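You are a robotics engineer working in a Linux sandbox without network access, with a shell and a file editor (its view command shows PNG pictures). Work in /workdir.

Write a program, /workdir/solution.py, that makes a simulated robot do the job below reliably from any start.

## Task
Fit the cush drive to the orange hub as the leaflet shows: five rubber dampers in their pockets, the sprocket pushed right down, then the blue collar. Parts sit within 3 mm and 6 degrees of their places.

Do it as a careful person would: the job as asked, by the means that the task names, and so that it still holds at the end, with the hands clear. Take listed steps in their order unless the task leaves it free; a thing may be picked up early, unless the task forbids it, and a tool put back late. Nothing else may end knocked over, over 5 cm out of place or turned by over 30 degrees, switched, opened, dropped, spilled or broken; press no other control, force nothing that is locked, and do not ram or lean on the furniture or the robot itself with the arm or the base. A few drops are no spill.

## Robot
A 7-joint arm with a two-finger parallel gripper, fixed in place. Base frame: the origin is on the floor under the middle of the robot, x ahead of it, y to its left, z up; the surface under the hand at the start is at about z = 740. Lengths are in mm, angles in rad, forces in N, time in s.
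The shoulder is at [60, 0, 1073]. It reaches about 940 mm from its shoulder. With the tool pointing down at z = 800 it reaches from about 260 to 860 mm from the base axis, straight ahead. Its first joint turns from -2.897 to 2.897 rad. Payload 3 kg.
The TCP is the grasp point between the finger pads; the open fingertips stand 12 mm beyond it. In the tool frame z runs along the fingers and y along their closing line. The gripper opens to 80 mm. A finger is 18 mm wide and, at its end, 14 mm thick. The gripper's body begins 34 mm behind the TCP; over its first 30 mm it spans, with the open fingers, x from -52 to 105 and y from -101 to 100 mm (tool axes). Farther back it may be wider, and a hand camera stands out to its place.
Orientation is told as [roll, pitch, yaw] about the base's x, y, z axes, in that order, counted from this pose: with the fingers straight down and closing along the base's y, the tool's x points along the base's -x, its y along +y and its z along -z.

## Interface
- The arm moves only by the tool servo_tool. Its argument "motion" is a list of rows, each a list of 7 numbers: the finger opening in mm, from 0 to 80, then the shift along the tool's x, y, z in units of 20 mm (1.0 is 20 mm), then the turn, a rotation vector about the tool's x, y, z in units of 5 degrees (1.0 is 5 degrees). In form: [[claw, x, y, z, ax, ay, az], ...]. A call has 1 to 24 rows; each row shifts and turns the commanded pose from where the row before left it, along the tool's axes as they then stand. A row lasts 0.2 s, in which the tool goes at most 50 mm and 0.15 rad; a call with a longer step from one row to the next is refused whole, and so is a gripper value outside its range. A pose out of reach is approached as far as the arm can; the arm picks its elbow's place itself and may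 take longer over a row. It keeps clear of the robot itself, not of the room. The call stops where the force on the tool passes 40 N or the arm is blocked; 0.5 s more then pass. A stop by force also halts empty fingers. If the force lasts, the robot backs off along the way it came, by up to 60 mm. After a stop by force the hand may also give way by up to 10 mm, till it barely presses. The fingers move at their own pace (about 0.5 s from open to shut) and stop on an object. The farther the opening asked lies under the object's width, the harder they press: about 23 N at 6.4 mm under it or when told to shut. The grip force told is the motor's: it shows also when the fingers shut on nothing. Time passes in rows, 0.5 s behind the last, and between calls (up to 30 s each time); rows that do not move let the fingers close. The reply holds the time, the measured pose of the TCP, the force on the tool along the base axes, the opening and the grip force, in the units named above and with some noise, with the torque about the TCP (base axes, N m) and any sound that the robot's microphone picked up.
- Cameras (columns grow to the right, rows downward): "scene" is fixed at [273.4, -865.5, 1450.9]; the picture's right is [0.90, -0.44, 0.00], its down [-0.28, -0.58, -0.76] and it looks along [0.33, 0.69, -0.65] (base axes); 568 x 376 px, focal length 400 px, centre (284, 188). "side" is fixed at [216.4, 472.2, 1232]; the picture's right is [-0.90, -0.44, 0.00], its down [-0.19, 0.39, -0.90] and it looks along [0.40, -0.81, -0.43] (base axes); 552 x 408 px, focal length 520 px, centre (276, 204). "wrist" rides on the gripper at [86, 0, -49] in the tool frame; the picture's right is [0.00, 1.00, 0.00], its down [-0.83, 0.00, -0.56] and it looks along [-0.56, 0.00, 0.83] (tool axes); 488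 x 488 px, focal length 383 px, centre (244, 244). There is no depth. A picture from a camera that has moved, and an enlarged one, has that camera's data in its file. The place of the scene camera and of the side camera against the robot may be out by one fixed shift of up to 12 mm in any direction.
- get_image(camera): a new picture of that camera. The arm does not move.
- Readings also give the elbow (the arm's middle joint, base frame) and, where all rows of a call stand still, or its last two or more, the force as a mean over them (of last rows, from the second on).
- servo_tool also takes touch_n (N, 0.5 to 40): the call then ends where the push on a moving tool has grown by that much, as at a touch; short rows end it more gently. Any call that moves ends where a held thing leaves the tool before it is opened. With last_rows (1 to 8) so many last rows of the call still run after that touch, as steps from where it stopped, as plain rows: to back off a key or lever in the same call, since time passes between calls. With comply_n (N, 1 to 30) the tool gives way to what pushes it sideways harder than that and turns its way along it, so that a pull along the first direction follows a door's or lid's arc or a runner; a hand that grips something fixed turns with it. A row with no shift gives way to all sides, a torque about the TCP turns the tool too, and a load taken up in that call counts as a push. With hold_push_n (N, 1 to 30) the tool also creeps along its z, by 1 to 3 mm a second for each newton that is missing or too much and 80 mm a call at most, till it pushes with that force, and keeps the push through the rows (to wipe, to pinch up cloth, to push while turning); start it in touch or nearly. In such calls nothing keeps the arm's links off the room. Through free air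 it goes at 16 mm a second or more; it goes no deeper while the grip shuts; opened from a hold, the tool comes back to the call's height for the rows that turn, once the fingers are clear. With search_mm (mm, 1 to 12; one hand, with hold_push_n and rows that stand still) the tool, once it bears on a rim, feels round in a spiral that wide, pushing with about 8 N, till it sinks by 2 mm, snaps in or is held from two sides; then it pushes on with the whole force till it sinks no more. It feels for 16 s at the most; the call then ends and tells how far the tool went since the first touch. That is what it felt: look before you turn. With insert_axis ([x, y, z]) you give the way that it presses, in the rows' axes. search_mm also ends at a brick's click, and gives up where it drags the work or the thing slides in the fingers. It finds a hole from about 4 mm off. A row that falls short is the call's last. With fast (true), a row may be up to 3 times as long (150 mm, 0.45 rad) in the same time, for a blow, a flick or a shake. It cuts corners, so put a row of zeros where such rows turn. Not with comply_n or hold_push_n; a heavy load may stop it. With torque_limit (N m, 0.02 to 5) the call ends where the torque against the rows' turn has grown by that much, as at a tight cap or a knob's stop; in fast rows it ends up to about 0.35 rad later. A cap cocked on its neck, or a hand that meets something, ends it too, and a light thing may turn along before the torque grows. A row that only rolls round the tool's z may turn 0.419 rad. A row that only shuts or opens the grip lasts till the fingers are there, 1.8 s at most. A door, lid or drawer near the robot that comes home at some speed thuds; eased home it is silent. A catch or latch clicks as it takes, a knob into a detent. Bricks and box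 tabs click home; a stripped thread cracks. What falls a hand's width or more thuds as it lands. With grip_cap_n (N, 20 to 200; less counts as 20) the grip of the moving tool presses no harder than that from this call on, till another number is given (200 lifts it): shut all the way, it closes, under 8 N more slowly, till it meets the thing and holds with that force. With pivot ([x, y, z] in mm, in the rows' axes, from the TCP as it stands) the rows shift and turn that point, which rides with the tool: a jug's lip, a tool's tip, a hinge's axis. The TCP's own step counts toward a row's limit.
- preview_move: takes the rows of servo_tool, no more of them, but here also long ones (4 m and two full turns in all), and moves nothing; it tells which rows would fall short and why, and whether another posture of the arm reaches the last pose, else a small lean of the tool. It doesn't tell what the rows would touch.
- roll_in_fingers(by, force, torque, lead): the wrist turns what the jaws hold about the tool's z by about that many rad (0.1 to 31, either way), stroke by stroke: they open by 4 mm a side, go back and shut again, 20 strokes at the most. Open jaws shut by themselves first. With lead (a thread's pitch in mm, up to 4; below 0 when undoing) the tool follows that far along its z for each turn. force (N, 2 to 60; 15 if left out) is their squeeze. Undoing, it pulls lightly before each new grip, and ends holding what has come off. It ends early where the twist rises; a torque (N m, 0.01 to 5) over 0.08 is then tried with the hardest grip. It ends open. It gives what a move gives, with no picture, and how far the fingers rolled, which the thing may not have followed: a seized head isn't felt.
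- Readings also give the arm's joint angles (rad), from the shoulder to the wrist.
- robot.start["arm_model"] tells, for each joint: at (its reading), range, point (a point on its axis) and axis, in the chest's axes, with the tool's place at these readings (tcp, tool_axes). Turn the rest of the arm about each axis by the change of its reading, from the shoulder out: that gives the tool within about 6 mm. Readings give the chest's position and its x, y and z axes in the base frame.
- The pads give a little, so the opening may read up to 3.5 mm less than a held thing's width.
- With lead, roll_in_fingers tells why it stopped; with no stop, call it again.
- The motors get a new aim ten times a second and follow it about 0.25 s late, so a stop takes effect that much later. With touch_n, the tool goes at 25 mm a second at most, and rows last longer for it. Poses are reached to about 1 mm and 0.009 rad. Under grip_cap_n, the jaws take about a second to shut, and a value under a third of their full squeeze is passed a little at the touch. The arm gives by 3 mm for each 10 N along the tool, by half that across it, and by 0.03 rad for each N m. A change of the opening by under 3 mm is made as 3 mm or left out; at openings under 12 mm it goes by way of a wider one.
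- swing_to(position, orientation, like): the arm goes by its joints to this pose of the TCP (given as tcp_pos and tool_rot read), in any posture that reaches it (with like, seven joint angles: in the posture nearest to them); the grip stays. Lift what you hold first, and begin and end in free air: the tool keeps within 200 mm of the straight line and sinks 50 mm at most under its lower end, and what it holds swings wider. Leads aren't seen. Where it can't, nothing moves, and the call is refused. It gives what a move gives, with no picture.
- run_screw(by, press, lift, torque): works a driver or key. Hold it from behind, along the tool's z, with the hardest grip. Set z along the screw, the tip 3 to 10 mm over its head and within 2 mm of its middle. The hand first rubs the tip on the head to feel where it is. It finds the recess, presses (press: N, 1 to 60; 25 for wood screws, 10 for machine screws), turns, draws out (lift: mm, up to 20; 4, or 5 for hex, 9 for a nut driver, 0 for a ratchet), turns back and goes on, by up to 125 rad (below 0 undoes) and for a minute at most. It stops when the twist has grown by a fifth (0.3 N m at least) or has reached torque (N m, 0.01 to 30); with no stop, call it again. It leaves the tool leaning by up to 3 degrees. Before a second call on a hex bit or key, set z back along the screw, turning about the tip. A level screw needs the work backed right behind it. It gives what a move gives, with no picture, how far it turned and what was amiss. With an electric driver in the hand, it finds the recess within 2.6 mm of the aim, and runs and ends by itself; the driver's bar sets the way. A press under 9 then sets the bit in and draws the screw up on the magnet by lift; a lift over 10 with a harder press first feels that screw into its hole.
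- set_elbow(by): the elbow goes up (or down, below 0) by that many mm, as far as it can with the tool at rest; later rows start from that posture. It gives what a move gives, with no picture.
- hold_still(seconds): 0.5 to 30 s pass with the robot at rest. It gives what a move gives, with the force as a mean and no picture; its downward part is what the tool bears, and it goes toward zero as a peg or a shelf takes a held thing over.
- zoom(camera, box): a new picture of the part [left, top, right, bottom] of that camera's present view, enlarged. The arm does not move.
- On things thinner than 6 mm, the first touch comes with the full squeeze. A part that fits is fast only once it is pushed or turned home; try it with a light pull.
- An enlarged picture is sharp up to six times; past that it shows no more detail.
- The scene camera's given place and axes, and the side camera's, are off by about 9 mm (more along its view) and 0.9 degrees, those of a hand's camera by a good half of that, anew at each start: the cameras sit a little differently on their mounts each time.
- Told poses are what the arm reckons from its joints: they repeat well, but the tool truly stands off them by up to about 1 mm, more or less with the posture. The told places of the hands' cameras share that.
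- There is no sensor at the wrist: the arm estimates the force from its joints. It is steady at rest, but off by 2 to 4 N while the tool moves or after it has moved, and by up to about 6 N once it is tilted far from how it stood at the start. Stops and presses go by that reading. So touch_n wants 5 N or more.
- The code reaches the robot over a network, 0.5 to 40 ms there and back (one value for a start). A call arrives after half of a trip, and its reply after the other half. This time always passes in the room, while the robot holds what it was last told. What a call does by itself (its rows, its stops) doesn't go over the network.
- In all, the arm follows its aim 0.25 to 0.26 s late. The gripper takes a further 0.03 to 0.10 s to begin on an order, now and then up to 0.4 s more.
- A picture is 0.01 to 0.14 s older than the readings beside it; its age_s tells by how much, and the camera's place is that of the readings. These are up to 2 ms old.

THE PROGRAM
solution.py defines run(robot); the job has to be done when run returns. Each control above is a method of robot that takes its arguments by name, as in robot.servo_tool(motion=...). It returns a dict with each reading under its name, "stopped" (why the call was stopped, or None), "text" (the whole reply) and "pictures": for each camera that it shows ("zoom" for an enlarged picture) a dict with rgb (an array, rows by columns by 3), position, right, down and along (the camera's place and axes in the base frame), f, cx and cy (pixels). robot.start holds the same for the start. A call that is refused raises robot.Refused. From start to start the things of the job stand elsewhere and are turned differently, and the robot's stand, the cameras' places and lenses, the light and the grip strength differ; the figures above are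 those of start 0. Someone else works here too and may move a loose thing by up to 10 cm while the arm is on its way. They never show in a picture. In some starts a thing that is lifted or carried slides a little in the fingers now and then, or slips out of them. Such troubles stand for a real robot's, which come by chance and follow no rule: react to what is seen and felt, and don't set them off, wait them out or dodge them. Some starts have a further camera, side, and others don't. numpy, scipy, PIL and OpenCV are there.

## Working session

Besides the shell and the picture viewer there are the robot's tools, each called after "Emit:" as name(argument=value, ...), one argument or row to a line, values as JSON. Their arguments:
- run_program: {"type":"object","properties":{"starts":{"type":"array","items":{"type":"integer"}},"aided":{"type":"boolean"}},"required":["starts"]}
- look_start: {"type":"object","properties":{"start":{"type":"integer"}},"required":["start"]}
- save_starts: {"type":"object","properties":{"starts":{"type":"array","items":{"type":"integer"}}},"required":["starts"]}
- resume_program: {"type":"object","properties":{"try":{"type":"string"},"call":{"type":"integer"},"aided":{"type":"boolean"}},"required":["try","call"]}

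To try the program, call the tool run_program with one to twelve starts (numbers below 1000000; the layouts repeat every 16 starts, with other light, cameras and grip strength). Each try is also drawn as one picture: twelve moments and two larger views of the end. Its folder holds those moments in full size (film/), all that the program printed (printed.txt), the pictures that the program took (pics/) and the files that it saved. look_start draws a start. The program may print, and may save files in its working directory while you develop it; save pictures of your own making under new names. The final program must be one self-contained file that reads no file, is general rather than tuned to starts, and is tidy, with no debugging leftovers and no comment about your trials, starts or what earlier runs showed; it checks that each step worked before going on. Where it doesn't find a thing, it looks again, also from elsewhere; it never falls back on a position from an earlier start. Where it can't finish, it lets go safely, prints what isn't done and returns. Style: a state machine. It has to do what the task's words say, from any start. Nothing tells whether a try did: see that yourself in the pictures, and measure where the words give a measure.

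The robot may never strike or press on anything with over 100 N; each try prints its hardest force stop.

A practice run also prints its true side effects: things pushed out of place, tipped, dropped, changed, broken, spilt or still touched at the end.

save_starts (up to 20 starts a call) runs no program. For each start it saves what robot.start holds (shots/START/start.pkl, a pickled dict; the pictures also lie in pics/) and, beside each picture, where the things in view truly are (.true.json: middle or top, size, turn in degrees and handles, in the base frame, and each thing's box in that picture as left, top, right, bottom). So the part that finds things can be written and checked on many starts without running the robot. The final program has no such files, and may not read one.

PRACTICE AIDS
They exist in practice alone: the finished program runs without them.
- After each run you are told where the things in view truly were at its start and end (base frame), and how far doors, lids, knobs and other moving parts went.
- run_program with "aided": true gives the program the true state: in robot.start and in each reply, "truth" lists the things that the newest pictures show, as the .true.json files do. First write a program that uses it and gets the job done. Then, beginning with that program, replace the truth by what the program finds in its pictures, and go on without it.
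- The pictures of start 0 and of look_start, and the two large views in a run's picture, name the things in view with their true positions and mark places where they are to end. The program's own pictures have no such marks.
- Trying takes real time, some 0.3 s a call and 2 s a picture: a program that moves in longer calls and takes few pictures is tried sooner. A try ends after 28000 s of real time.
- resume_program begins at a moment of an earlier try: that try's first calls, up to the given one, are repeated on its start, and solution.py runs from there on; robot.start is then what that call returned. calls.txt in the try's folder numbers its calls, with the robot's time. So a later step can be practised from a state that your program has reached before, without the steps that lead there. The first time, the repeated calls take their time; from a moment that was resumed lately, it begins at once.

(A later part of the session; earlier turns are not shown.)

```bash
cd /workdir; cat src/b_vision.py
```

```text
# -------------------------------------------------------------------- vision

class View:
    """A picture with its camera. A body is a pair of a frame and a solid."""

    def __init__(self, picture, tool=None, opening=None):
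        self.rgb = cv2.GaussianBlur(picture["rgb"].astype(np.float32), (0, 0), 0.7)
        self.size = np.array(self.rgb.shape[1::-1])
        self.focal, self.centre = picture["f"], np.array([picture["cx"], picture["cy"]]) - 0.5
        axes = np.stack([picture["right"], picture["down"], picture["along"]], 1)
        self.camera = pose(picture["position"])
        self.camera[:3, :3] = Rotation.from_matrix(axes).as_matrix()
        self.tool, self.opening = tool, opening
        self.fingers = [] if tool is None else [(tool, solid) for solid in fingers(opening)]

    @property
    def eye(self):
        return self.camera[:3, 3]

    def local(self, points):
        return (points - self.eye) @ self.camera[:3, :3]

    def pixels(self, local):
        return self.centre + self.focal * local[..., :2] / np.maximum(local[..., 2:], 1.0)

    def project(self, points):
        return self.pixels(self.local(points))

    def at_level(self, points, z):
        """Where the sight lines through the points cross that level."""
        rays = points - self.eye
        return self.eye + rays * (z - self.eye[2]) / np.minimum(rays[..., 2:], -1e-6)

    def point(self, pixel, z):
        ray = np.append((np.asarray(pixel) - self.centre) / self.focal, 1)
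        return self.at_level(placed(self.camera, ray), z)

    def sample(self, image, points):
        """The image's values at these points of the room; zero outside the picture."""
        pixels = self.project(points)
        return map_coordinates(image.astype(np.float32), [pixels[..., 1], pixels[..., 0]], order=1)

    def plan(self, image, middle, cells, cell):
        """The image as seen from above, on a level square of cells to each side of middle."""
        steps = np.arange(-cells, cells + 1) * cell
        x, y = np.meshgrid(steps, steps)
        return self.sample(image, np.stack([x, y, 0 * x], -1) + middle)

    def cover(self, bodies, grow=0):
        """The mask of the pixels that the bodies fill."""
        mask = np.zeros(self.rgb.shape[:2], np.uint8)
        for frame, solid in bodies:
            corners = self.local(placed(frame, solid.corners))
            front, back = corners[corners[:, 2] >= 10], corners[corners[:, 2] < 10]
            if len(front):
                share = (front[:, None, 2:] - 10) / (front[:, None, 2:] - back[:, 2:])
                cut = (front[:, None] + share * (back - front[:, None])).reshape(-1, 3)
                hull = cv2.convexHull(np.round(self.pixels(np.vstack([front, cut]))).astype(np.int32))
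                cv2.fillConvexPoly(mask, hull, 1)
        return cv2.dilate(mask, np.ones((2 * grow + 1,) * 2, np.uint8)) > 0

    def outside(self, bodies, points, grow):
        if not bodies:
            return np.ones(len(points), bool)
        return self.sample(self.cover(bodies, grow), points) < 0.5

    def clear(self, bodies=(), grow=3):
        """The mask of the pixels that neither the fingers nor these bodies fill."""
        mask = ~self.cover(self.fingers + list(bodies), grow)
        mask[:3] = mask[-3:] = mask[:, :3] = mask[:, -3:] = False
        return mask

    @cached_property
    def colours(self):
        """Masks of the colours that matter, balanced on the wood of the bench."""
        red, green, blue = np.moveaxis(np.log(self.rgb + 8), -1, 0)
        warm, yellow, light = red - green, green - blue, self.rgb.mean(2)
        woody = (abs(warm - 0.22) < 0.14) & (abs(yellow - 0.4) < 0.18) & (light > 60)
        if woody.mean() > 0.05:
            warm = warm + 0.22 - np.median(warm[woody])
            yellow = yellow + 0.38 - np.median(yellow[woody])
        light = light / (np.median(light[woody]) if woody.mean() > 0.05 else 120)
        gold = (yellow - 1.8 * warm > 0.2) & (yellow > 0.33)
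        bluish = warm + yellow < -0.17
        return {"wood": (abs(warm - 0.25) < 0.12) & (abs(yellow - 0.43) < 0.17) & ~gold & (light > 0.4),
                "orange": (warm > 0.4) & (yellow > 0.55) & (warm < yellow) & (light > 0.35),
                "gold": gold,
                "blue": bluish,
                "dark": ~bluish & (((yellow < 0.24) & (light < 0.72)) | ((yellow < 0.34) & (light < 0.36))),
                "grey": ~bluish & (yellow < 0.22) & (warm < 0.22),
                "white": ~bluish & (yellow < 0.22) & (warm < 0.17) & (light > 0.95)}

    def edge_profiles(self, frame, edges, window):
        """Pixels, outward normals, offsets along them and the contrast found at each offset."""
        pixels = self.project(placed(frame, edges.points))
        along = unit(self.project(placed(frame, edges.points + 0.1 * edges.tangents)) - pixels)
        out = self.project(placed(frame, edges.points + 0.1 * edges.outward)) - pixels
        normals = along[:, ::-1] * (1, -1)
        normals *= np.sign((normals * out).sum(1))[:, None]
        offsets = np.arange(-window - 1, window + 1.1, 0.5)
        lines = pixels[:, None] + offsets[:, None] * normals[:, None]
        colour = sum(cv2.remap(self.rgb, (lines + step * along[:, None]).astype(np.float32), None,
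                               cv2.INTER_LINEAR, borderMode=cv2.BORDER_REPLICATE)
                     for step in (-1.5, 0, 1.5)) / 3
        change = colour[:, 2:] - colour[:, :-2]
        contrast = np.where(edges.cues.any(1)[:, None], (change * edges.cues[:, None]).sum(2),
                            abs(change @ BRIGHTER))
        return pixels, normals, offsets[1:-1], contrast

    def match_edges(self, frame, edges, window):
        """The model points that have an edge within the window, its pixels and its normals."""
        pixels, normals, offsets, contrast = self.edge_profiles(frame, edges, window)
        peak = (contrast[:, 1:-1] >= contrast[:, :-2]) & (contrast[:, 1:-1] > contrast[:, 2:])
        merit = peak * np.minimum(contrast[:, 1:-1], 12) * (1 - 0.4 * abs(offsets[1:-1]) / window)
        best, row = merit.argmax(1) + 1, np.arange(len(pixels))
        before, at, after = (contrast[row, best + k] for k in (-1, 0, 1))
        offset = offsets[best] + 0.25 * (before - after) / np.minimum(before - 2 * at + after, -1e-6)
        found = (merit.max(1) > 0) & (at > 2)
        return edges.points[found], (pixels + offset[:, None] * normals)[found], normals[found]

    def misfit(self, frame, matches):
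        points, pixels, normals = matches
        return ((self.project(placed(frame, points)) - pixels) * normals).sum(1)


def solve(misfit, spread, start):
    """Robust least squares on misfits in pixels; each unknown is expected within its spread of zero."""
    values, prior = start, 1 / np.square(spread)
    for _ in range(5):
        errors = misfit(values)
        slopes = np.stack([misfit(values + 1e-5 * step) - errors for step in np.eye(len(values))], 1) / 1e-5
        weights = 1 / (1 + (errors / max(0.5, 2 * np.median(abs(errors)))) ** 2)
        values = values - np.linalg.solve(slopes.T @ (slopes * weights[:, None]) + np.diag(prior),
                                          slopes.T @ (weights * errors) + prior * values)
    return values


@dataclass
class Fit:
    frame: np.ndarray
    support: float = 0.0
    visible: float = 0.0
    matches: tuple = None


def refine(view, shape, start, spread, clear, windows=(6, 3, 2)):
    """Moves a shape from start till its edges lie on the picture's.

    support is the share of its unhidden edges that do, visible the share that is unhidden.
    """
    twist, fit = np.zeros(6), Fit(start)
    for window in windows:
        edges = shape.edges(view, fit.frame)
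        shown = view.sample(clear, placed(fit.frame, edges.points)) > 0.5
        matches = view.match_edges(fit.frame, edges.only(shown), window) if shown.sum() > 15 else [()]
        if len(matches[0]) < 12:
            return Fit(start)
        twist = solve(lambda t: view.misfit(nudged(start, t, shape.middle), matches), spread, twist)
        frame = nudged(start, twist, shape.middle)
        close = abs(view.misfit(frame, matches)) < max(0.8, 0.27 * view.focal / norm(frame[:3, 3] - view.eye))
        fit = Fit(frame, close.sum() / shown.sum(), shown.mean(), matches)
    return fit


def blobs(mask, least):
    count, labels, stats, centres = cv2.connectedComponentsWithStats(mask.astype(np.uint8))
    return [(labels == k, centres[k]) for k in range(1, count) if stats[k, cv2.CC_STAT_AREA] >= least]


def hub_candidates(view, level):
    """Places at that level where a grey disc lies in an orange rim, the likeliest first."""
    orange, grey = view.colours["orange"], view.colours["grey"]
    drum_points = np.vstack([circle(71, -12, 36), circle(75, -22, 36)])
    found = []
    for _, pixel in blobs(cv2.morphologyEx(orange.astype(np.uint8), cv2.MORPH_CLOSE, np.ones((5, 5))), 60):
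        steps = np.arange(-96, 97, 4.0)
        spots = view.point(pixel, level) + np.array([(x, y, 0) for x in steps for y in steps])
        near_side = drum_points[drum_points[:, :2] @ (view.eye - spots.mean(0))[:2] > 0]
        score = (view.sample(orange, spots[:, None] + near_side).mean(1)
                 * view.sample(grey, spots[:, None] + circle(60)).mean(1))
        found.append((score.max(), spots[score.argmax()]))
    return [spot for score, spot in sorted(found, key=lambda item: -item[0]) if score > 0.4]


def fit_hub(view, near):
    """The hub in a close view, from a rough place and no idea of its heading."""
    clear, cells = view.clear(), 110
    redness = view.plan(view.rgb @ REDDER, near, cells, 1.0)
    radii = np.hypot(*np.mgrid[-72:73, -72:73])
    rim, top = abs(radii - 69.3) < 1.5, abs(radii - 64) < 2.5
    score = cv2.matchTemplate(redness, (rim / rim.sum() - top / top.sum()).astype(np.float32), cv2.TM_CCORR)
    middle = near + np.append(np.array(cv2.minMaxLoc(score)[3]) - (cells - 72), 0)
    yaws = np.arange(72) * SECTOR / 72
    contrast = [np.minimum(view.edge_profiles(pose(middle, yaw), HUB.pockets, 0.5)[3].max(1), 15).mean()
                for yaw in yaws]
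    start = pose(middle, yaws[np.argmax(contrast)])
    return refine(view, HUB, start, (5, 5, 8, 0.01, 0.01, 0.05), clear, (4, 3, 2, 2))


def stencil(view, shape, frame, middle, cells):
    """The plan around middle that this shape's colour would fill."""
    image = np.zeros((2 * cells + 1,) * 2, np.uint8)
    for solids, value in ((shape.coloured, 1), (shape.uncoloured, 0)):
        for solid in solids:
            corners = (view.at_level(placed(frame, solid.corners), middle[2]) - middle)[:, :2]
            hull = cv2.convexHull(np.round(8 * (corners / shape.cell + cells)).astype(np.int32))
            cv2.fillConvexPoly(image, hull, value, shift=3)
    return image


def best_stencil(view, shape, evidence, middle, frames):
    """Slides each of the frames about middle; gives the best score and the frame that has it."""
    size = int((norm(part_skin(shape) - shape.middle, axis=1).max() + 14) / shape.cell)
    plan = view.plan(evidence, middle, 2 * size, shape.cell)
    best = (-np.inf, None)
    for frame in frames:
        inside = stencil(view, shape, frame, middle, size)
        around = cv2.dilate(inside, np.ones((7, 7), np.uint8)) - inside
        score = cv2.matchTemplate(plan, (inside - 1.0 * around).astype(np.float32), cv2.TM_CCORR)
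        _, top, _, cell = cv2.minMaxLoc(score / max(1, inside.sum() + around.sum()))
        if top > best[0]:
            best = (top, shifted(frame, np.append((np.array(cell) - size) * shape.cell, 0)))
    return best


def find_parts(view, shape, level, clear):
    """The parts of this shape that stand at that level in the clear part of the view."""
    colour = view.colours[shape.colour] & clear
    left, parts = cv2.morphologyEx(colour.astype(np.uint8), cv2.MORPH_OPEN, np.ones((2, 2))) > 0, []
    queue = blobs(left, 25)
    while queue:
        blob, pixel = queue.pop()
        middle = view.point(pixel, level + shape.middle[2])
        distance = norm(middle - view.eye)
        if distance > 850:
            continue
        foot = np.append(middle[:2], level)
        share = blob.sum() / max(1, view.cover([(pose(foot), solid) for solid in shape.coloured]).sum())
        if not 0.25 < share < 4:
            continue
        evidence = np.where(blob, 1.0, np.where(clear & ~colour, -1.0, 0.0))
        score, frame = best_stencil(view, shape, evidence, middle, [pose(foot, yaw) for yaw in shape.yaws])
        if score < 0.35:
            continue
        reach = max(3, round(3 * view.focal / distance))
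        spread = (4, 4, 1, 0.005, 0.005, 0.15 if len(shape.yaws) > 1 else 1e-4)
        fit = refine(view, shape, frame, spread, clear, (reach, reach / 2 + 1, 2, 2))
        if fit.support > 0.6 and fit.visible > 0.5:
            parts.append(Part(shape, fit.frame, distance))
            queue += blobs(blob & ~view.cover(parts[-1].bodies, 2), 25)
    return parts


def colour_share(view, part, clear):
    """How much of the part's place in the picture has its colour; nan where that place is mostly hidden."""
    solids = part.shape.coloured
    corners = placed(part.frame, np.vstack([solid.corners for solid in solids]))
    place = view.cover([(part.frame, solid) for solid in solids]) & clear
    place &= ~view.cover([(part.frame, solid) for solid in part.shape.uncoloured])
    if view.sample(clear, corners).mean() < 0.5 or place.sum() < 20:
        return np.nan
    return view.colours[part.shape.colour][place].mean()


def fit_held(view, shape, grip, hold, clear):
    """The part between the fingers, which squeeze it, and in which it may have slid or swung from its hold."""
    squeeze = np.eye(4)
    squeeze[:3, :3] -= np.outer(grip.axis, grip.axis) * shape.softness * (1 - view.opening / grip.width)
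    spread, windows = (3, 3, 3, 0.1, 0.1, 0.1 if len(shape.yaws) > 1 else 1e-4), (12, 6, 3, 2, 2)
    evidence = np.where(view.colours[shape.colour], 1.0, -1.0) * clear

    def overlap(frame):
        place = view.cover([(frame, solid) for solid in shape.coloured])
        return evidence[place & ~view.cover([(frame, solid) for solid in shape.uncoloured[:1]])].sum()

    fit = refine(view, shape, view.tool @ hold @ squeeze, spread, clear, windows)
    if fit.support < 0.85:
        slips = itertools.product(range(-8, 9, 4), range(-4, 13, 4), np.arange(-0.6, 0.61, 0.15))
        starts = [view.tool @ pose((x, 0, z), pitch=swing) @ hold @ squeeze for x, z, swing in slips]
        fits = [refine(view, shape, start, spread, clear, windows) for start in sorted(starts, key=overlap)[-4:]]
        fit = max([fit] + fits, key=lambda fit: fit.support)
    return Fit(fit.frame @ inv(squeeze), fit.support, fit.visible)


def find_leaflet(views, hub, level):
    """The leaflet's foot is a long white edge against the wood."""
    cell, cells, half = 4.0, 150, 58
    middle = np.append(hub[:2, 3], level)
    wood, paper = (np.mean([view.plan(view.colours[name] & view.clear(), middle, cells, cell)
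                            for view in views], 0) for name in ("wood", "white"))
    evidence = ((paper - wood) / np.maximum(paper + wood, 0.1)).astype(np.float32)
    y, x = np.mgrid[-half:half + 1, -half:half + 1] * cell
    outward, best = heading(hub[:3, 3]), (0.45, None)
    for yaw in outward + np.arange(-1.3, 1.3, 0.03):
        ahead, across = x * np.cos(yaw) + y * np.sin(yaw), abs(y * np.cos(yaw) - x * np.sin(yaw))
        sheet = (ahead > 0) & (ahead < 12) & (across < 210)
        bench = (ahead > -12) & (ahead < 12) & (across < 228) & ~sheet
        kernel = 0.5 * (sheet / sheet.sum() - bench / bench.sum())
        _, top, _, spot = cv2.minMaxLoc(cv2.matchTemplate(evidence, kernel.astype(np.float32), cv2.TM_CCORR))
        if top > best[0]:
            best = (top, pose(middle + np.append((np.array(spot) - (cells - half)) * cell, 0), yaw))
    return best[1]


def find_plate(views, hub, level):
    """The plate's sides follow one of the hub's ribs."""
    frames = [pose(np.append(hub[:2, 3], level), heading(hub[:3, 0]) + k * SECTOR) for k in range(5)]
    corners = np.array([(x, y, 12) for x in (-76, -58, 58, 76) for y in (-76, -58, 58, 76)])
    return max(frames, key=lambda frame: sum(view.sample(view.colours["blue"], placed(frame, corners)).sum()
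                                             for view in views))


def calibrate(views, fits):
    """The hub's pose and the camera's mount that agree best with all the views."""
    first = pose(fits[0].frame[:3, 3], heading(fits[0].frame[:3, 0]))
    matches = []
    for fit in fits:
        ribs = np.round(wrapped(heading(fit.frame[:3, 0]) - heading(first[:3, 0])) / SECTOR)
        matches.append((placed(pose(yaw=ribs * SECTOR), fit.matches[0]), *fit.matches[1:]))

    def unpack(values):
        return nudged(first, np.r_[values[:3], 0, 0, values[3]]), nudged(CAMERA_MOUNT, values[4:10])

    def misfit(values):
        hub, mount = unpack(values)
        errors = []
        for view, match, play in zip(views, matches, values[10:].reshape(-1, 3)):
            view.camera = shifted(view.tool @ mount, play)
            errors.append(view.misfit(hub, match))
        return np.concatenate(errors)

    spread = np.r_[[20] * 3, 0.1, [5] * 3, [0.012] * 3, [0.25] * 3 * len(views)]
    values = solve(misfit, spread, solve(misfit, spread, np.zeros(len(spread))))
    return *unpack(values), np.median(abs(misfit(values))) + abs(values[10:]).max()
```

```bash
cd /workdir; cat src/c_arm.py src/d_bench.py
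```

```text
# ----------------------------------------------------------------------- arm

SHOULDER = np.array([60.0, 0.0, 1073.0])
UPPER_ARM, FOREARM, FOREARM_KINK = 326.6, 392.8, 0.2117
HAND_LENGTH, WRIST_OFFSET = 207.0, 88.0
TWIST_MIDDLE, TWIST_SPAN = 0.785, 2.862
ROWS_PER_CALL = 24


class Blocked(Exception):
    """The arm was stopped on its way, or has no clear way."""


class Dropped(Exception):
    """The part is no longer between the fingers."""


def azimuth_of(point):
    return heading(point - SHOULDER)


def radius_of(point):
    return norm((point - SHOULDER)[:2])


def around_shoulder(azimuth, radius, z):
    return circle(radius, z, [azimuth], SHOULDER)[0]


def posture(tool):
    """The arm's stretch, the downward bend of its wrist and the twist of the hand, with the elbow up."""
    along = tool[:3, 2]
    flange = tool[:3, 3] - HAND_LENGTH * along
    forearm = unit(flange - SHOULDER)
    for _ in range(3):
        across = unit(forearm - (forearm @ along) * along)
        wrist = flange - WRIST_OFFSET * across - SHOULDER
        stretch = norm(wrist)
        cosine = (stretch ** 2 + FOREARM ** 2 - UPPER_ARM ** 2) / (2 * stretch * FOREARM)
        dip = np.arccos(np.clip(cosine, -1, 1)) + FOREARM_KINK - np.arcsin(wrist[2] / stretch)
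        forearm = np.append(np.cos(dip) * unit(wrist[:2]), -np.sin(dip))
    twist = np.arctan2(-across @ tool[:3, 1], -across @ tool[:3, 0])
    bend = np.arcsin(along @ np.append(-np.sin(dip) * unit(wrist[:2]), -np.cos(dip)))
    return stretch, bend, TWIST_MIDDLE + wrapped(twist - TWIST_MIDDLE)


def effort(tool):
    """Zero where the arm holds this pose with ease, infinite where it cannot."""
    stretch, bend, twist = posture(tool)
    if not 290 < stretch < 708 or bend < 0.2:
        return np.inf
    strains = [(stretch - 670) / 25, (0.5 - bend) / 0.15, (abs(twist - TWIST_MIDDLE) - TWIST_SPAN + 0.15) / 0.2]
    return np.square(np.maximum(strains, 0)).sum()


def station_of(tool, twist=None):
    """Azimuth, radius, height, yaw past the azimuth, pitch and roll; the yaw runs on with the hand's twist."""
    roll, pitch, yaw = Rotation.from_matrix((tool @ FINGERS_DOWN)[:3, :3]).as_euler("xyz")
    azimuth, twist = azimuth_of(tool[:3, 3]), posture(tool)[2] if twist is None else twist
    return np.array([azimuth, radius_of(tool[:3, 3]), tool[2, 3],
                     twist + wrapped(yaw - azimuth - twist), pitch, roll])


def tool_at(station):
    return pose(around_shoulder(*station[:3]), station[0] + station[3], *station[4:]) @ FINGERS_DOWN


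def sweep(stations, step):
    """Tool poses through the stations, no more than step apart."""
    poses = []
    for start, end in zip(stations, stations[1:]):
        change = end - start
        way = norm([change[0] * max(start[1], end[1]), *change[1:3]])
        turn = max(abs(change[0] + change[3]), abs(change[3])) + norm(change[4:])
        count = int(np.ceil(max(way / step, turn / min(0.14, 0.004 * step)) - 1e-6))
        poses += [tool_at(start + change * (k + 1) / count) for k in range(count)]
    return poses


class Arm:
    """Moves the tool to poses, and keeps track of its aim and of what it holds."""

    def __init__(self, robot):
        self.robot, self.reading = robot, robot.start
        self.aim = self.tool
        self.claw = 80.0
        self.mount = CAMERA_MOUNT
        self.held_width = None

    @property
    def tool(self):
        return pose(self.reading["tcp_pos"], *self.reading["tool_rot"][::-1]) @ FINGERS_DOWN

    @property
    def opening(self):
        return self.reading["opening"]

    @property
    def station(self):
        return station_of(self.aim, -self.reading["joint angles"][6])

    def follow(self, poses, **options):
        """Runs through the poses; tells whether it got to the last."""
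        for first in range(0, len(poses), ROWS_PER_CALL):
            chunk = poses[first:first + ROWS_PER_CALL]
            steps = [inv(start) @ end for start, end in zip([self.aim] + chunk, chunk)]
            rows = [np.r_[self.claw, step[:3, 3] / 20, twist_between(np.eye(4), step)[3:] / np.radians(5)]
                    for step in steps]
            self.reading = self.robot.servo_tool(motion=np.array(rows).tolist(), **options)
            error = twist_between(chunk[-1], self.tool)
            on_aim = not self.reading["stopped"] and norm(error[:3]) < 1.8 and norm(error[3:]) < 0.02
            self.aim = nudged(chunk[-1], 0.3 * error) if on_aim else self.tool
            if self.held_width and self.opening < self.held_width - 9:
                self.held_width = None
                raise Dropped
            if self.reading["stopped"]:
                return False
        return True

    def line(self, target, step=20.0, **options):
        """Goes straight to the target; tells whether it got there."""
        twist = twist_between(self.aim, target)
        count = int(max(norm(twist[:3]) / step, norm(twist[3:]) / 0.08)) + 1
        return self.follow([nudged(self.aim, twist * (k + 1) / count) for k in range(count)], **options)

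    def move(self, target, step=20.0):
        if not self.line(target, step):
            raise Blocked

    def rise(self, height, step=20.0):
        self.move(raised(self.aim, height), step)

    def raise_elbow(self):
        """Turning the hand far swings the elbow out; this brings it back over the line to the wrist."""
        elbow = np.array(self.reading["elbow"]) - SHOULDER
        flange = placed(self.tool, (0, 0, -HAND_LENGTH)) - SHOULDER
        twist = self.reading["joint angles"][6] + TWIST_MIDDLE
        if abs(elbow @ unit(np.cross(UP, flange))) > 70 and abs(twist) < TWIST_SPAN - 0.3:
            self.reading = self.robot.set_elbow(by=150)

    def set_claw(self, opening):
        self.held_width = None
        if opening != self.claw:
            self.claw = opening
            self.follow([self.aim])

    def take_hold(self, width):
        """Shuts the fingers; tells whether something of that width is between them."""
        self.set_claw(0)
        if width - 7 < self.opening < width + 2.5:
            self.held_width = width
        return self.held_width is not None

    def push(self, force, direction, seconds):
        axis = self.aim[:3, :3].T @ direction
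        self.follow([self.aim] * round(seconds / 0.2), hold_push_n=force, insert_axis=axis.tolist())
        self.aim = self.tool

    def look(self):
        view = View(self.robot.get_image(camera="wrist")["pictures"]["wrist"], self.tool, self.opening)
        view.camera = self.tool @ self.mount
        return view

    def fixed_views(self):
        cameras = [name for name in self.robot.start["pictures"] if name != "wrist"]
        return [View(self.robot.get_image(camera=name)["pictures"][name]) for name in cameras]

    def viewpoint(self, point, yaw, distance, lean=0.0, side=0.0):
        """The tool pose that puts the point that far before the camera, and that far to its side."""
        tool = hand_pose((0, 0, 0), yaw, lean)
        return shifted(tool, point - placed(tool @ self.mount, (side, 0, distance)))


# --------------------------------------------------------------------- bench

ROUGH_BENCH_LEVEL = 740.0
HOVER = 70.0
GATE = Hub.axle_height + 14


@dataclass
class Plan:
    """Take the part with the tool there; it then goes to a seat, or aside for a better grip."""
    part: Part
    grip: Grip
    tool: np.ndarray
    direct: bool


class Bench:
    """What is known of the things on the bench, and the ways between them."""

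    def __init__(self):
        self.hub = self.plate = self.leaflet = None
        self.loose, self.fitted, self.surveys = [], [], []

    @property
    def level(self):
        return ROUGH_BENCH_LEVEL if self.hub is None else self.hub[2, 3] - HUB.height

    def missing(self, shape):
        return shape.count - sum(part.shape is shape for part in self.fitted)

    def free_seats(self, shape):
        taken = [part.frame[:3, 3] for part in self.fitted if part.shape is shape]
        return [seat for seat in shape.seats(self.hub) if all(norm(seat[:3, 3] - spot) > 20 for spot in taken)]

    def fixed_bodies(self):
        fixtures = ((self.hub, HUB.body + [HUB.axle]), (self.plate, PLATE), (self.leaflet, [LEAFLET]))
        bodies = [(frame, solid) for frame, solids in fixtures if frame is not None for solid in solids]
        return bodies + [body for part in self.fitted for body in part.bodies]

    def bodies(self):
        return self.fixed_bodies() + [body for part in self.loose for body in part.bodies]

    def clearance(self, tools, skin, limit=12.0, bodies=None):
        """The least gap, up to limit, between the skin at these tool poses and anything else."""
        points = np.vstack([placed(tool, skin) for tool in tools])
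        low, high = points.min(0) - limit, points.max(0) + limit
        gap = min(limit, points[:, 2].min() - self.level)
        for frame, solid in self.bodies() if bodies is None else bodies:
            corners = placed(frame, solid.corners)
            if (corners.max(0) > low).all() and (corners.min(0) < high).all():
                gap = min(gap, solid.distance(placed(inv(frame), points), limit))
        return gap

    def note(self, view):
        """Brings the list of loose parts up to date with a picture."""
        clear = view.clear(self.fixed_bodies())
        for shape in (DAMPER, SPROCKET, COLLAR):
            if not self.missing(shape):
                continue
            found = [part for part in find_parts(view, shape, self.level, clear) if radius_of(part.middle) < 1000]
            known = []
            for part in (part for part in self.loose if part.shape is shape):
                again = [other for other in found if norm(other.middle - part.middle) < 30]
                if again and again[0].seen_from > 1.5 * part.seen_from and colour_share(view, part, clear) > 0.85:
                    found.remove(again[0])
                elif again or colour_share(view, part, clear) < 0.4:
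                    continue
                known.append(part)
            self.loose = [part for part in self.loose if part.shape is not shape] + known + found

    def route(self, start, target, skin, step):
        """Poses from the station start to the target: up, across as low as is clear, and down."""
        end = station_of(target)
        if self.clearance([target], skin) < 0:
            return None
        for lift, tuck in sorted(itertools.product(range(0, 330, 30), (0, 60, 160)), key=sum):
            top, outmost = min(start[2], end[2]) + lift, max(start[1], end[1]) - tuck
            stations = [start, start.copy(), start.copy(), end.copy(), end.copy(), end]
            for station in stations[1:5]:
                station[2] = max(station[2], top)
            for station in stations[2:4]:
                station[1] = min(station[1], outmost)
            across = sweep(stations[1:5], 30)
            if all(effort(tool) < np.inf and self.clearance([tool], skin) >= 12 for tool in across):
                return sweep(stations, step)
        return None

    def grip_cost(self, tool, grip):
        """What the tightness of the way down to a grip and up from it counts against the grip."""
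        way = [tool @ pose((0, 0, -back)) for back in (0, 20, 45, HOVER)] + [raised(tool, up) for up in (20, 50)]
        gap = self.clearance(way, hand_skin(grip.opening), 4.5)
        wide = self.clearance(way, HAND_SKIN)
        return np.inf if gap < 1.8 or wide < 4 else 0.5 * (4.5 - gap) + 0.25 * (12 - wide)

    def seat_options(self, shape, hold):
        """The seats that the arm reaches with a part held like this, with their costs."""
        options = []
        for seat in self.free_seats(shape):
            tool = seat @ inv(hold)
            cost = max(effort(raised(tool, 10)), effort(raised(tool, self.gate_over(seat))))
            if cost < np.inf:
                options.append((cost, seat))
        return sorted(options, key=lambda option: option[0])

    def gate_over(self, seat):
        return self.hub[2, 3] + GATE - seat[2, 3]

    def hand_fits(self, shape, seat, hold, opening):
        """Whether the hand has room to bring the part in far enough to let it go."""
        way = [raised(seat @ inv(hold), shape.fitting.release + up) for up in (-1, 30)]
        return self.clearance(way, HAND_SKIN) > 4 and self.clearance(way, hand_skin(opening)) > 0

    def best_seat(self, shape, hold, opening):
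        options = self.seat_options(shape, hold)
        return next(((cost, seat) for cost, seat in options if self.hand_fits(shape, seat, hold, opening)),
                    (np.inf, None))

    def grip_options(self, part, station):
        """The reachable ways to take the part, each with a first idea of its cost."""
        shape = part.shape
        for grip, flip in itertools.product(shape.grips, (0, np.pi)):
            axis = part.frame[:3, :3] @ grip.axis
            if abs(axis[2]) > 0.25:
                continue
            yaw = heading(axis) - np.pi / 2 + flip
            for lean in np.radians(np.arange(-45, 31, 5)):
                tool = hand_pose(placed(part.frame, grip.point), yaw, lean)
                tool = raised(tool, max(0, self.level + 2.5 - placed(tool, fingers(0)[0].corners)[:, 2].min()))
                cost = effort(tool) + ((lean - shape.lean) / 0.25) ** 2
                if cost < np.inf:
                    change = station_of(tool) - station
                    way = norm([change[0] * station[1], change[1]])
                    turn = abs(change[3])
                    yield cost + 0.25 * turn + 0.002 * way + 0.3 * (turn > 0.1), grip, tool

    def plan(self, shape, station):
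        """The cheapest way to take one of the loose parts of this shape, or None."""
        options = [(cost, part, grip, tool) for part in self.loose if part.shape is shape
                   for cost, grip, tool in self.grip_options(part, station)]
        best_cost, best = np.inf, None
        for cost, part, grip, tool in sorted(options, key=lambda option: option[0]):
            if cost >= best_cost:
                break
            seat_cost = np.inf
            if grip.fits and (shape is not DAMPER or tool[:3, 0] @ part.frame[:3, 0] > 0.92):
                seat_cost = self.best_seat(shape, inv(tool) @ part.frame, grip.opening)[0]
            cost += min(seat_cost, 8.0)
            if cost < best_cost:
                cost += self.grip_cost(tool, grip)
            if cost < best_cost:
                best_cost, best = cost, Plan(part, grip, tool, seat_cost < np.inf)
        return best

    def spot_aside(self, shape, hold, opening):
        """A pose on the open bench, in easy reach, to set the held part down in."""
        options = []
        for turn, radius in itertools.product(np.arange(-0.8, 0.81, 0.1), range(380, 681, 50)):
            spot = around_shoulder(azimuth_of(self.hub[:3, 3]) + turn, radius, self.level)
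            ring = spot + circle(75)
            if max(view.sample(view.colours["wood"], ring).mean() for view in self.surveys) < 0.75:
                continue
            room = min(solid.distance(placed(inv(frame), [spot + 10 * UP]), 140) for frame, solid in self.bodies())
            for yaw in np.arange(-2.0, 1.6, 0.25):
                goal = pose(spot, azimuth_of(spot) + np.pi + yaw)
                cost = effort(goal @ inv(hold)) + (140 - room) / 15 + abs(yaw + 0.25) + abs(radius - 530) / 100
                options.append((cost + abs(turn), goal))
        for cost, goal in sorted(options, key=lambda option: option[0])[:200]:
            way = [raised(goal @ inv(hold), up) for up in (1, 30, 60)]
            if cost < np.inf and self.clearance(way, HAND_SKIN) > 5 and self.clearance(way, hand_skin(opening)) > 0.5:
                return goal
        return None
```

```bash
cd /workdir; cat src/e_job.py src/z_dev.py; cat my/dbg.py my/ed.py
```

```text
# ----------------------------------------------------------------------- job

ORDER = (DAMPER, SPROCKET, COLLAR)
STATE_LIMIT = 400
# Yaw past the hub's azimuth, distance, lean and sideways offset of the views that calibrate the camera.
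CALIBRATION_VIEWS = ((0.0, 240, 0.0, 0), (-1.3, 250, -0.2, 60), (0.3, 280, -0.35, -60),
                     (1.5, 230, 0.17, 40), (2.9, 250, -0.15, -40))
# Where a part is tried about its seat, in turn, if it does not go in: x, y and yaw.
FEEL_OFFSETS = ((0, 0, 0), (0, 0, 0), (-1.2, 0, 0), (1.2, 0, 0), (0, 1.2, 0.02), (0, -1.2, -0.02))


class Job:
    """The state machine: each state is a method that returns the next state."""

    def __init__(self, robot):
        self.arm, self.bench = Arm(robot), Bench()
        self.plan = self.hold = self.seat = None
        self.tries = Counter()

    def run(self):
        state = self.find_hub
        for _ in range(STATE_LIMIT):
            try:
                state = state()
            except Dropped:
                state = self.after_drop
            except Blocked:
                state = self.back_off
            if state is None:
                return
        self.give_up()

    # -- helpers

    @property
    def shape(self):
        """The kind of part whose turn it is."""
        return next((shape for shape in ORDER if self.bench.missing(shape)), None)

    def tried(self, what, limit):
        """Counts a try at something for the part in turn; tells whether that is over the limit."""
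        self.tries[what] += 1
        return self.tries[what] > limit

    def way_to(self, target):
        skin = hand_skin(80 if self.hold is None else self.plan.grip.opening)
        if self.hold is not None:
            skin = np.vstack([skin, placed(self.hold, part_skin(self.plan.part.shape))])
        return self.bench.route(self.arm.station, target, skin, 40 if self.hold is None else 30)

    def travel(self, target):
        way = self.way_to(target)
        if way is None or not self.arm.follow(way):
            raise Blocked
        self.arm.raise_elbow()

    def look_from(self, tool):
        """A picture from there, or None where the arm cannot get."""
        way = self.way_to(tool) if effort(tool) < np.inf else None
        if way is None:
            return None
        if not self.arm.follow(way):
            raise Blocked
        return self.arm.look()

    def overview(self, azimuth):
        return self.look_from(hand_pose(around_shoulder(azimuth, 420, self.bench.level + 380), azimuth))

    def measure_hold(self, view):
        """Finds how the part sits between the fingers; tells whether it could be seen."""
        clear = view.clear([body for part in self.bench.fitted + self.bench.loose
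                            if part.shape is self.plan.part.shape for body in part.bodies])
        fit = fit_held(view, self.plan.part.shape, self.plan.grip, self.hold, clear)
        if fit.support > 0.7:
            self.hold = inv(view.tool) @ fit.frame
        return fit.support > 0.7

    def let_go(self):
        self.hold = None
        self.arm.set_claw(self.plan.grip.opening)

    # -- states

    def find_hub(self):
        top = ROUGH_BENCH_LEVEL + HUB.height
        hints = [azimuth_of(spot) for view in self.arm.fixed_views()
                 for spot in hub_candidates(view, top) if radius_of(spot) < 900]
        here = self.arm.station[0]
        for azimuth in hints[:2] + sorted(np.arange(-2.0, 2.1, 0.5), key=lambda a: abs(a - here)):
            view = self.overview(azimuth)
            for spot in hub_candidates(view, top) if view else []:
                fit = fit_hub(view, spot)
                if fit.support > 0.5 and fit.visible > 0.7:
                    self.bench.hub = fit.frame
                    self.bench.surveys = [view]
                    return self.survey
        return self.give_up

    def survey(self):
        bench = self.bench
        for turn in (-0.45, 0.45):
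            bench.surveys.append(self.overview(azimuth_of(bench.hub[:3, 3]) + turn))
        bench.plate = find_plate(bench.surveys, bench.hub, bench.level)
        bench.leaflet = find_leaflet(bench.surveys, bench.hub, bench.level)
        return self.calibrate

    def calibrate(self):
        bench, arm = self.bench, self.arm
        centre, views, fits = bench.hub[:3, 3], [], []
        for yaw, distance, lean, side in CALIBRATION_VIEWS:
            yaw += azimuth_of(centre) + 0.2 * self.tries["calibrate"]
            view = self.look_from(arm.viewpoint(centre, yaw, distance, lean, side))
            fit = fit_hub(view, centre) if view else Fit(None)
            if fit.support > 0.5:
                views.append(view)
                fits.append(fit)
        hub, mount, error = calibrate(views, fits) if len(views) > 3 else (None, None, np.inf)
        if error > 1.5:
            return self.give_up if self.tried("calibrate", 2) else self.calibrate
        bench.hub, arm.mount = hub, mount
        for view in bench.surveys + views:
            view.camera = view.tool @ mount
        bench.plate = find_plate(bench.surveys, hub, bench.level)
        bench.leaflet = find_leaflet(bench.surveys + views, hub, bench.level)
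        for view in bench.surveys + views:
            bench.note(view)
        return self.choose

    def choose(self):
        if self.shape is None:
            return self.finish
        self.plan = self.bench.plan(self.shape, self.arm.station)
        return self.approach if self.plan else self.search

    def search(self):
        """Looks over the bench, from high up and then from all round the hub."""
        bench, arm = self.bench, self.arm
        if self.tried("search", 5):
            return self.give_up
        arm.set_claw(80)
        centre = np.append(bench.hub[:2, 3], bench.level)
        azimuth = azimuth_of(centre)
        tools = [hand_pose(around_shoulder(azimuth + turn, 420, bench.level + 380), azimuth + turn)
                 for turn in (0, -0.45, 0.45, 0.9, -0.9)]
        tools += [arm.viewpoint(spot, azimuth + yaw, 360, -0.4)
                  for spot in centre + circle(170, 0, azimuth + np.arange(6) * TURN / 6) for yaw in (0,)]
        for tool in tools:
            view = self.look_from(tool)
            if view:
                bench.note(view)
                if bench.plan(self.shape, arm.station):
                    break
        return self.choose

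    def approach(self):
        """Hovers over the part and looks again, since it may have been moved."""
        if self.tried("approach", 25):
            return self.give_up
        self.arm.claw = self.plan.grip.opening
        self.travel(self.plan.tool @ pose((0, 0, -HOVER)))
        view = self.arm.look()
        self.bench.note(view)
        self.plan = self.bench.plan(self.shape, self.arm.station)
        if self.plan is None:
            return self.search
        change = twist_between(self.arm.aim, self.plan.tool @ pose((0, 0, -HOVER)))
        sharp = self.plan.part.seen_from < 230 and colour_share(view, self.plan.part, view.clear()) > 0.7
        return self.grasp if sharp and norm(change[:3]) < 20 and norm(change[3:]) < 0.3 else self.approach

    def grasp(self):
        arm, plan = self.arm, self.plan
        arm.claw = plan.grip.opening
        arm.move(plan.tool @ pose((0, 0, -HOVER + 10)))
        arm.move(plan.tool @ pose((0, 0, -35)))
        if not (arm.line(plan.tool, 4, touch_n=8) and arm.take_hold(plan.grip.width)):
            self.let_go()
            arm.move(plan.tool @ pose((0, 0, -HOVER)))
            return self.approach
        self.hold = inv(arm.tool) @ plan.part.frame
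        self.bench.loose.remove(plan.part)
        arm.rise(40, 12)
        self.measure_hold(arm.look())
        return self.carry if plan.direct else self.set_aside

    def set_aside(self):
        """Puts the part down on the open bench, where it can be taken with a better grip."""
        arm, shape = self.arm, self.plan.part.shape
        goal = self.bench.spot_aside(shape, self.hold, self.plan.grip.opening)
        if goal is None or self.tried("set aside", 6):
            return self.give_up
        self.travel(raised(goal, 30) @ inv(self.hold))
        self.measure_hold(arm.look())
        arm.move(raised(goal, 10) @ inv(self.hold))
        arm.line(raised(goal, -1) @ inv(self.hold), 3, touch_n=6)
        self.let_go()
        self.bench.loose.append(Part(shape, goal, np.inf))
        arm.rise(50)
        return self.choose

    def carry(self):
        """Brings the part over its seat, and lines it up by a picture that shows it with the hub."""
        bench, shape = self.bench, self.plan.part.shape
        self.seat = bench.best_seat(shape, self.hold, self.plan.grip.opening)[1]
        if self.seat is None or self.tried("carry", 8):
            self.tries["carry"] = 0
            return self.set_aside
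        self.travel(raised(self.seat, bench.gate_over(self.seat)) @ inv(self.hold))
        view, before = self.arm.look(), self.hold
        if not self.measure_hold(view):
            return self.set_aside
        slip = twist_between(before, self.hold)
        if norm(slip[:3]) > 3 or norm(slip[3:]) > 0.08:
            return self.carry
        hiding = Part(shape, view.tool @ self.hold).bodies + [body for part in bench.fitted for body in part.bodies]
        fit = refine(view, HUB, bench.hub, (0.5, 0.5, 0.1, 1e-4, 1e-4, 0.002), view.clear(hiding, 5), (4, 2, 2))
        if fit.support > 0.5:
            self.seat = fit.frame @ inv(bench.hub) @ self.seat
        return self.insert

    def insert(self):
        """Lowers the part as far as the fingers have room, and lets go once it is well in."""
        arm, shape = self.arm, self.plan.part.shape
        x, y, yaw = FEEL_OFFSETS[self.tries["insert"] % len(FEEL_OFFSETS)]
        self.tries["insert"] += 1
        fitting, seated = shape.fitting, self.seat @ pose((x, y, 0), yaw) @ inv(self.hold)
        skin = hand_skin(self.plan.grip.opening)
        lowest = next((up for up in np.arange(0, fitting.release, 0.5)
                       if self.bench.clearance([raised(seated, up)], skin) > 1), fitting.release - 1)
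        arm.move(raised(seated, self.bench.gate_over(self.seat) - 4))
        arm.move(raised(seated, fitting.mouth + 6), 15)
        arm.line(raised(seated, lowest), 3, touch_n=fitting.touch)
        if arm.tool[2, 3] - seated[2, 3] > fitting.release:
            arm.move(raised(seated, self.bench.gate_over(self.seat)), 12)
            return self.carry
        top = placed(arm.tool @ self.hold, part_skin(shape))[:, 2].max()
        self.let_go()
        arm.rise(top + 5 - placed(arm.tool, skin)[:, 2].min(), 10)
        return self.press

    def press(self):
        """Pushes the part home with the fingertips; where they stop tells whether it is seated."""
        arm, shape = self.arm, self.plan.part.shape
        fitting = shape.fitting
        spot = placed(self.seat, fitting.push_point)
        yaw = heading(-self.seat[:3, 0] if shape is DAMPER else -arm.aim[:3, 0])
        tool = hand_pose(spot, yaw, shape.lean) @ pose((0, 0, PAD_MIDDLE[2] - FINGERTIP))
        tips = fingers(fitting.push_opening)[0].corners
        tool = raised(tool, spot[2] - placed(tool, tips)[:, 2].min())
        arm.set_claw(fitting.push_opening)
        arm.move(raised(tool, max(15, placed(arm.aim, tips)[:, 2].min() - spot[2])))
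        if arm.line(raised(tool, -6), 3, touch_n=7):
            arm.rise(GATE)
            return self.search
        for force in (fitting.push_force, 30, 30):
            arm.push(force, -UP, 2.4)
            proud = arm.tool[2, 3] - tool[2, 3]
            if proud < fitting.tolerance:
                break
        arm.move(raised(tool, max(proud, 0) + 20), 10)
        arm.claw = 80
        arm.move(raised(tool, GATE + 10))
        if abs(proud) > fitting.tolerance:
            return self.take_out
        self.bench.fitted.append(Part(shape, self.seat))
        self.tries.clear()
        return self.inspect

    def inspect(self):
        self.bench.note(self.arm.look())
        return self.choose

    def take_out(self):
        return self.give_up

    def after_drop(self):
        self.let_go()
        self.arm.rise(60)
        return self.search

    def back_off(self):
        if self.tried("back off", 4):
            return self.give_up
        self.arm.line(raised(self.arm.aim, 50))
        return self.choose if self.hold is None else self.carry

    def finish(self):
        self.arm.rise(60)
        print("The cush drive is fitted.")

    def give_up(self):
        left = [f"{self.bench.missing(shape)} x {shape.name}" for shape in ORDER if self.bench.missing(shape)]
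        print("Not fitted:", ", ".join(left))


def run(robot):
    Job(robot).run()


# ================================================================ development recorder
import pickle, time, traceback, functools
np.set_printoptions(precision=1, suppress=True, linewidth=200)
DEV = {"log": [], "n": 0, "truth": None, "job": None}

def _desc(fr, shape=None):
    p = fr[:3, 3] if shape is None else placed(fr, shape.middle if shape is not SPROCKET else (0, 0, 28))
    return "%s y%.1f t%.1f" % (p, np.degrees(heading(fr[:3, 0])), np.degrees(tilt_of(fr)))

def _truth(fr, shape):
    th = [t for t in (DEV["truth"] or []) if shape.name in t["name"]]
    if not th: return ""
    p = placed(fr, shape.middle if shape is not SPROCKET else (0, 0, 28))
    b = min(th, key=lambda t: norm(np.array(t["centre"]) - p))
    return " | true %s y%s t%s" % (b["centre"], b["yaw"], b["tilt"])

class Spy:
    def __init__(self, robot):
        self._r = robot; self.start = robot.start
    def __getattr__(self, name):
        f = getattr(self._r, name)
        def g(**k):
            r = f(**k); DEV["n"] += 1
            if "truth" in r and name == "get_image": DEV["truth"] = r["truth"] if isinstance(r["truth"], list) else None
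            if name == "servo_tool":
                opts = {a: b for a, b in k.items() if a != "motion"}
                snd = [l for l in r["text"].split("\n") if "sound" in l or "heard" in l]
                if opts or r["stopped"] or snd or DEV.get("verbose"):
                    print("      #%d t%.0f %drows %s -> %s F%s o%.1f g%.0f %s %s" % (DEV["n"], r["t"], len(k["motion"]), {a: b for a, b in opts.items() if a != "insert_axis"}, r["tcp_pos"], r["contact_force"], r["opening"], r["gripper_force"], (r["stopped"] or "")[:70], snd or ""))
            if name == "get_image":
                job = DEV["job"]
                DEV["log"].append(dict(n=DEV["n"], state=DEV.get("state"), camera=k["camera"], picture=r["pictures"][k["camera"]], tool=job.arm.tool, opening=job.arm.opening, truth=DEV["truth"], mount=job.arm.mount, hold=job.hold, hub=job.bench.hub,
                    fitted=[(p.shape.name, p.frame) for p in job.bench.fitted], loose=[(p.shape.name, p.frame) for p in job.bench.loose], leaflet=job.bench.leaflet, plate=job.bench.plate, grip=job.plan and (job.plan.part.shape.name, job.plan.part.shape.grips.index(job.plan.grip))))
            return r
        return g

def _state(name):
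    f = getattr(Job, name)
    @functools.wraps(f)
    def g(self):
        DEV["state"] = name; t = time.process_time()
        r = self.arm.reading
        if name != "choose": print("[%s] #%d t%.0f j3=%.2f j6=%.2f j7=%.2f o%.1f" % (name, DEV["n"], r["t"], r["joint angles"][2], r["joint angles"][5], r["joint angles"][6], r["opening"]))
        out = f(self)
        if name in ("calibrate", "search") and self.bench.hub is not None:
            print("   hub", _desc(self.bench.hub), "mount", twist_between(CAMERA_MOUNT, self.arm.mount) * [1, 1, 1, 1e3, 1e3, 1e3], "leaflet", None if self.bench.leaflet is None else _desc(self.bench.leaflet))
            for p in self.bench.loose: print("     ", p.shape.name, _desc(p.frame, p.shape), "from %.0f" % p.seen_from)
        if name in ("choose", "approach") and self.plan and self.shape:
            p = self.plan; s = station_of(p.tool)
            print("   plan", p.part.shape.name, _desc(p.part.frame, p.part.shape) + (_truth(p.part.frame, p.part.shape) if name == "approach" else ""), "w", p.grip.width, "direct", p.direct, "r%.0f yaw%.2f lean%.0f eff%.1f" % (s[1], s[3], -np.degrees(s[4]), effort(p.tool)), "cpu%.1f" % (time.process_time() - t))
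        if name == "carry" and self.seat is not None: print("   seat", _desc(self.seat))
        return out
    setattr(Job, name, g)

for _n in [n for n in vars(Job) if n in "find_hub survey calibrate choose search approach grasp set_aside carry insert press inspect take_out after_drop back_off finish give_up shake sweep_off shove".split()]: _state(_n)

def _wrap(name, after):
    f = globals()[name]
    def g(*a, **k):
        out = f(*a, **k); after(out, *a, **k); return out
    globals()[name] = g

_wrap("fit_held", lambda o, view, shape, grip, hold, *a: print("   held sup%.2f vis%.2f" % (o.support, o.visible), _desc(o.frame, shape) + _truth(o.frame, shape), "d", twist_between(hold, inv(view.tool) @ o.frame) * [1, 1, 1, 57.3, 57.3, 57.3]))
_wrap("fit_hub", lambda o, *a: print("   hubfit sup%.2f vis%.2f" % (o.support, o.visible), _desc(o.frame)))
_wrap("calibrate", lambda o, *a: print("   calibration error %.2f" % o[2]))
_wrap("refine", lambda o, view, shape, start, *a: DEV.get("state") == "carry" and shape is HUB and print("   hub refit sup%.2f vis%.2f" % (o.support, o.visible), twist_between(start, o.frame) * [1, 1, 1, 57.3, 57.3, 57.3]))

def run(robot):
    spy = Spy(robot); job = DEV["job"] = Job(spy); DEV["log"].clear(); DEV["n"] = 0
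    t = time.time()
    try:
        job.run()
    except Exception:
        print(traceback.format_exc())
    finally:
        print("calls", DEV["n"], "real %.0f" % (time.time() - t), "sim", job.arm.reading["t"])
        pickle.dump(DEV["log"], open("log.pkl", "wb"))
import sys,pickle,glob
sys.path.insert(0,'/workdir/my')
from lib import *
import lib
from PIL import Image
np.set_printoptions(precision=2,suppress=True,linewidth=200)
SH={s.name:s for s in (DAMPER,SPROCKET,COLLAR)}
def load(run):
    return pickle.load(open(glob.glob(f'/workdir/runs/{int(run):03d}_*')[0]+'/log.pkl','rb'))
def view_of(e,mount=None):
    if e['camera']!='wrist': return View(e['picture'])
    v=View(e['picture'],e['tool'],e['opening']); v.camera=e['tool']@(e['mount'] if mount is None else mount); return v
def bench_of(e):
    b=Bench(); b.hub,b.plate,b.leaflet=e['hub'],e['plate'],e['leaflet']
    b.fitted=[Part(SH[n],f) for n,f in e['fitted']]; b.loose=[Part(SH[n],f,400) for n,f in e['loose']]; return b
def canvas(e,s=2,gamma=1):
    im=(255*(e['picture']['rgb']/255.)**gamma).astype(np.uint8)
    return cv2.resize(im,None,fx=s,fy=s,interpolation=cv2.INTER_CUBIC)
def dots(im,px,s,col,r=1):
    for p in px:
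        if np.isfinite(p).all() and abs(p).max()<5000: cv2.circle(im,tuple(int(c) for c in np.round(((p+.5)*s-.5)*4)),r*4,col,-1,cv2.LINE_AA,2)
def draw(im,v,shape,frame,s,fit=None):
    ed=shape.edges(v,frame); dots(im,v.project(placed(frame,ed.points)),s,(0,255,0))
    if fit is not None and fit.matches:
        bad=abs(v.misfit(frame,fit.matches))>.8; dots(im,fit.matches[1][bad],s,(255,0,0))
def sheet(ims,cols,f='/workdir/my/a.png'):
    h=max(i.shape[0] for i in ims); w=max(i.shape[1] for i in ims)
    S=np.zeros((h*((len(ims)+cols-1)//cols),w*cols,3),np.uint8)
    for k,i in enumerate(ims): S[k//cols*h:k//cols*h+i.shape[0],k%cols*w:k%cols*w+i.shape[1]]=i
    Image.fromarray(S).save(f)
def label(im,t): cv2.putText(im,str(t),(4,16),0,0.55,(255,0,255),2); return im
def sub(f,*pairs):
    p='/workdir/src/'+f if '/' not in f else f; s=open(p).read()
    for a,b in zip(pairs[::2],pairs[1::2]):
        assert s.count(a)==1,(s.count(a),a)
        s=s.replace(a,b)
    open(p,'w').write(s)
```

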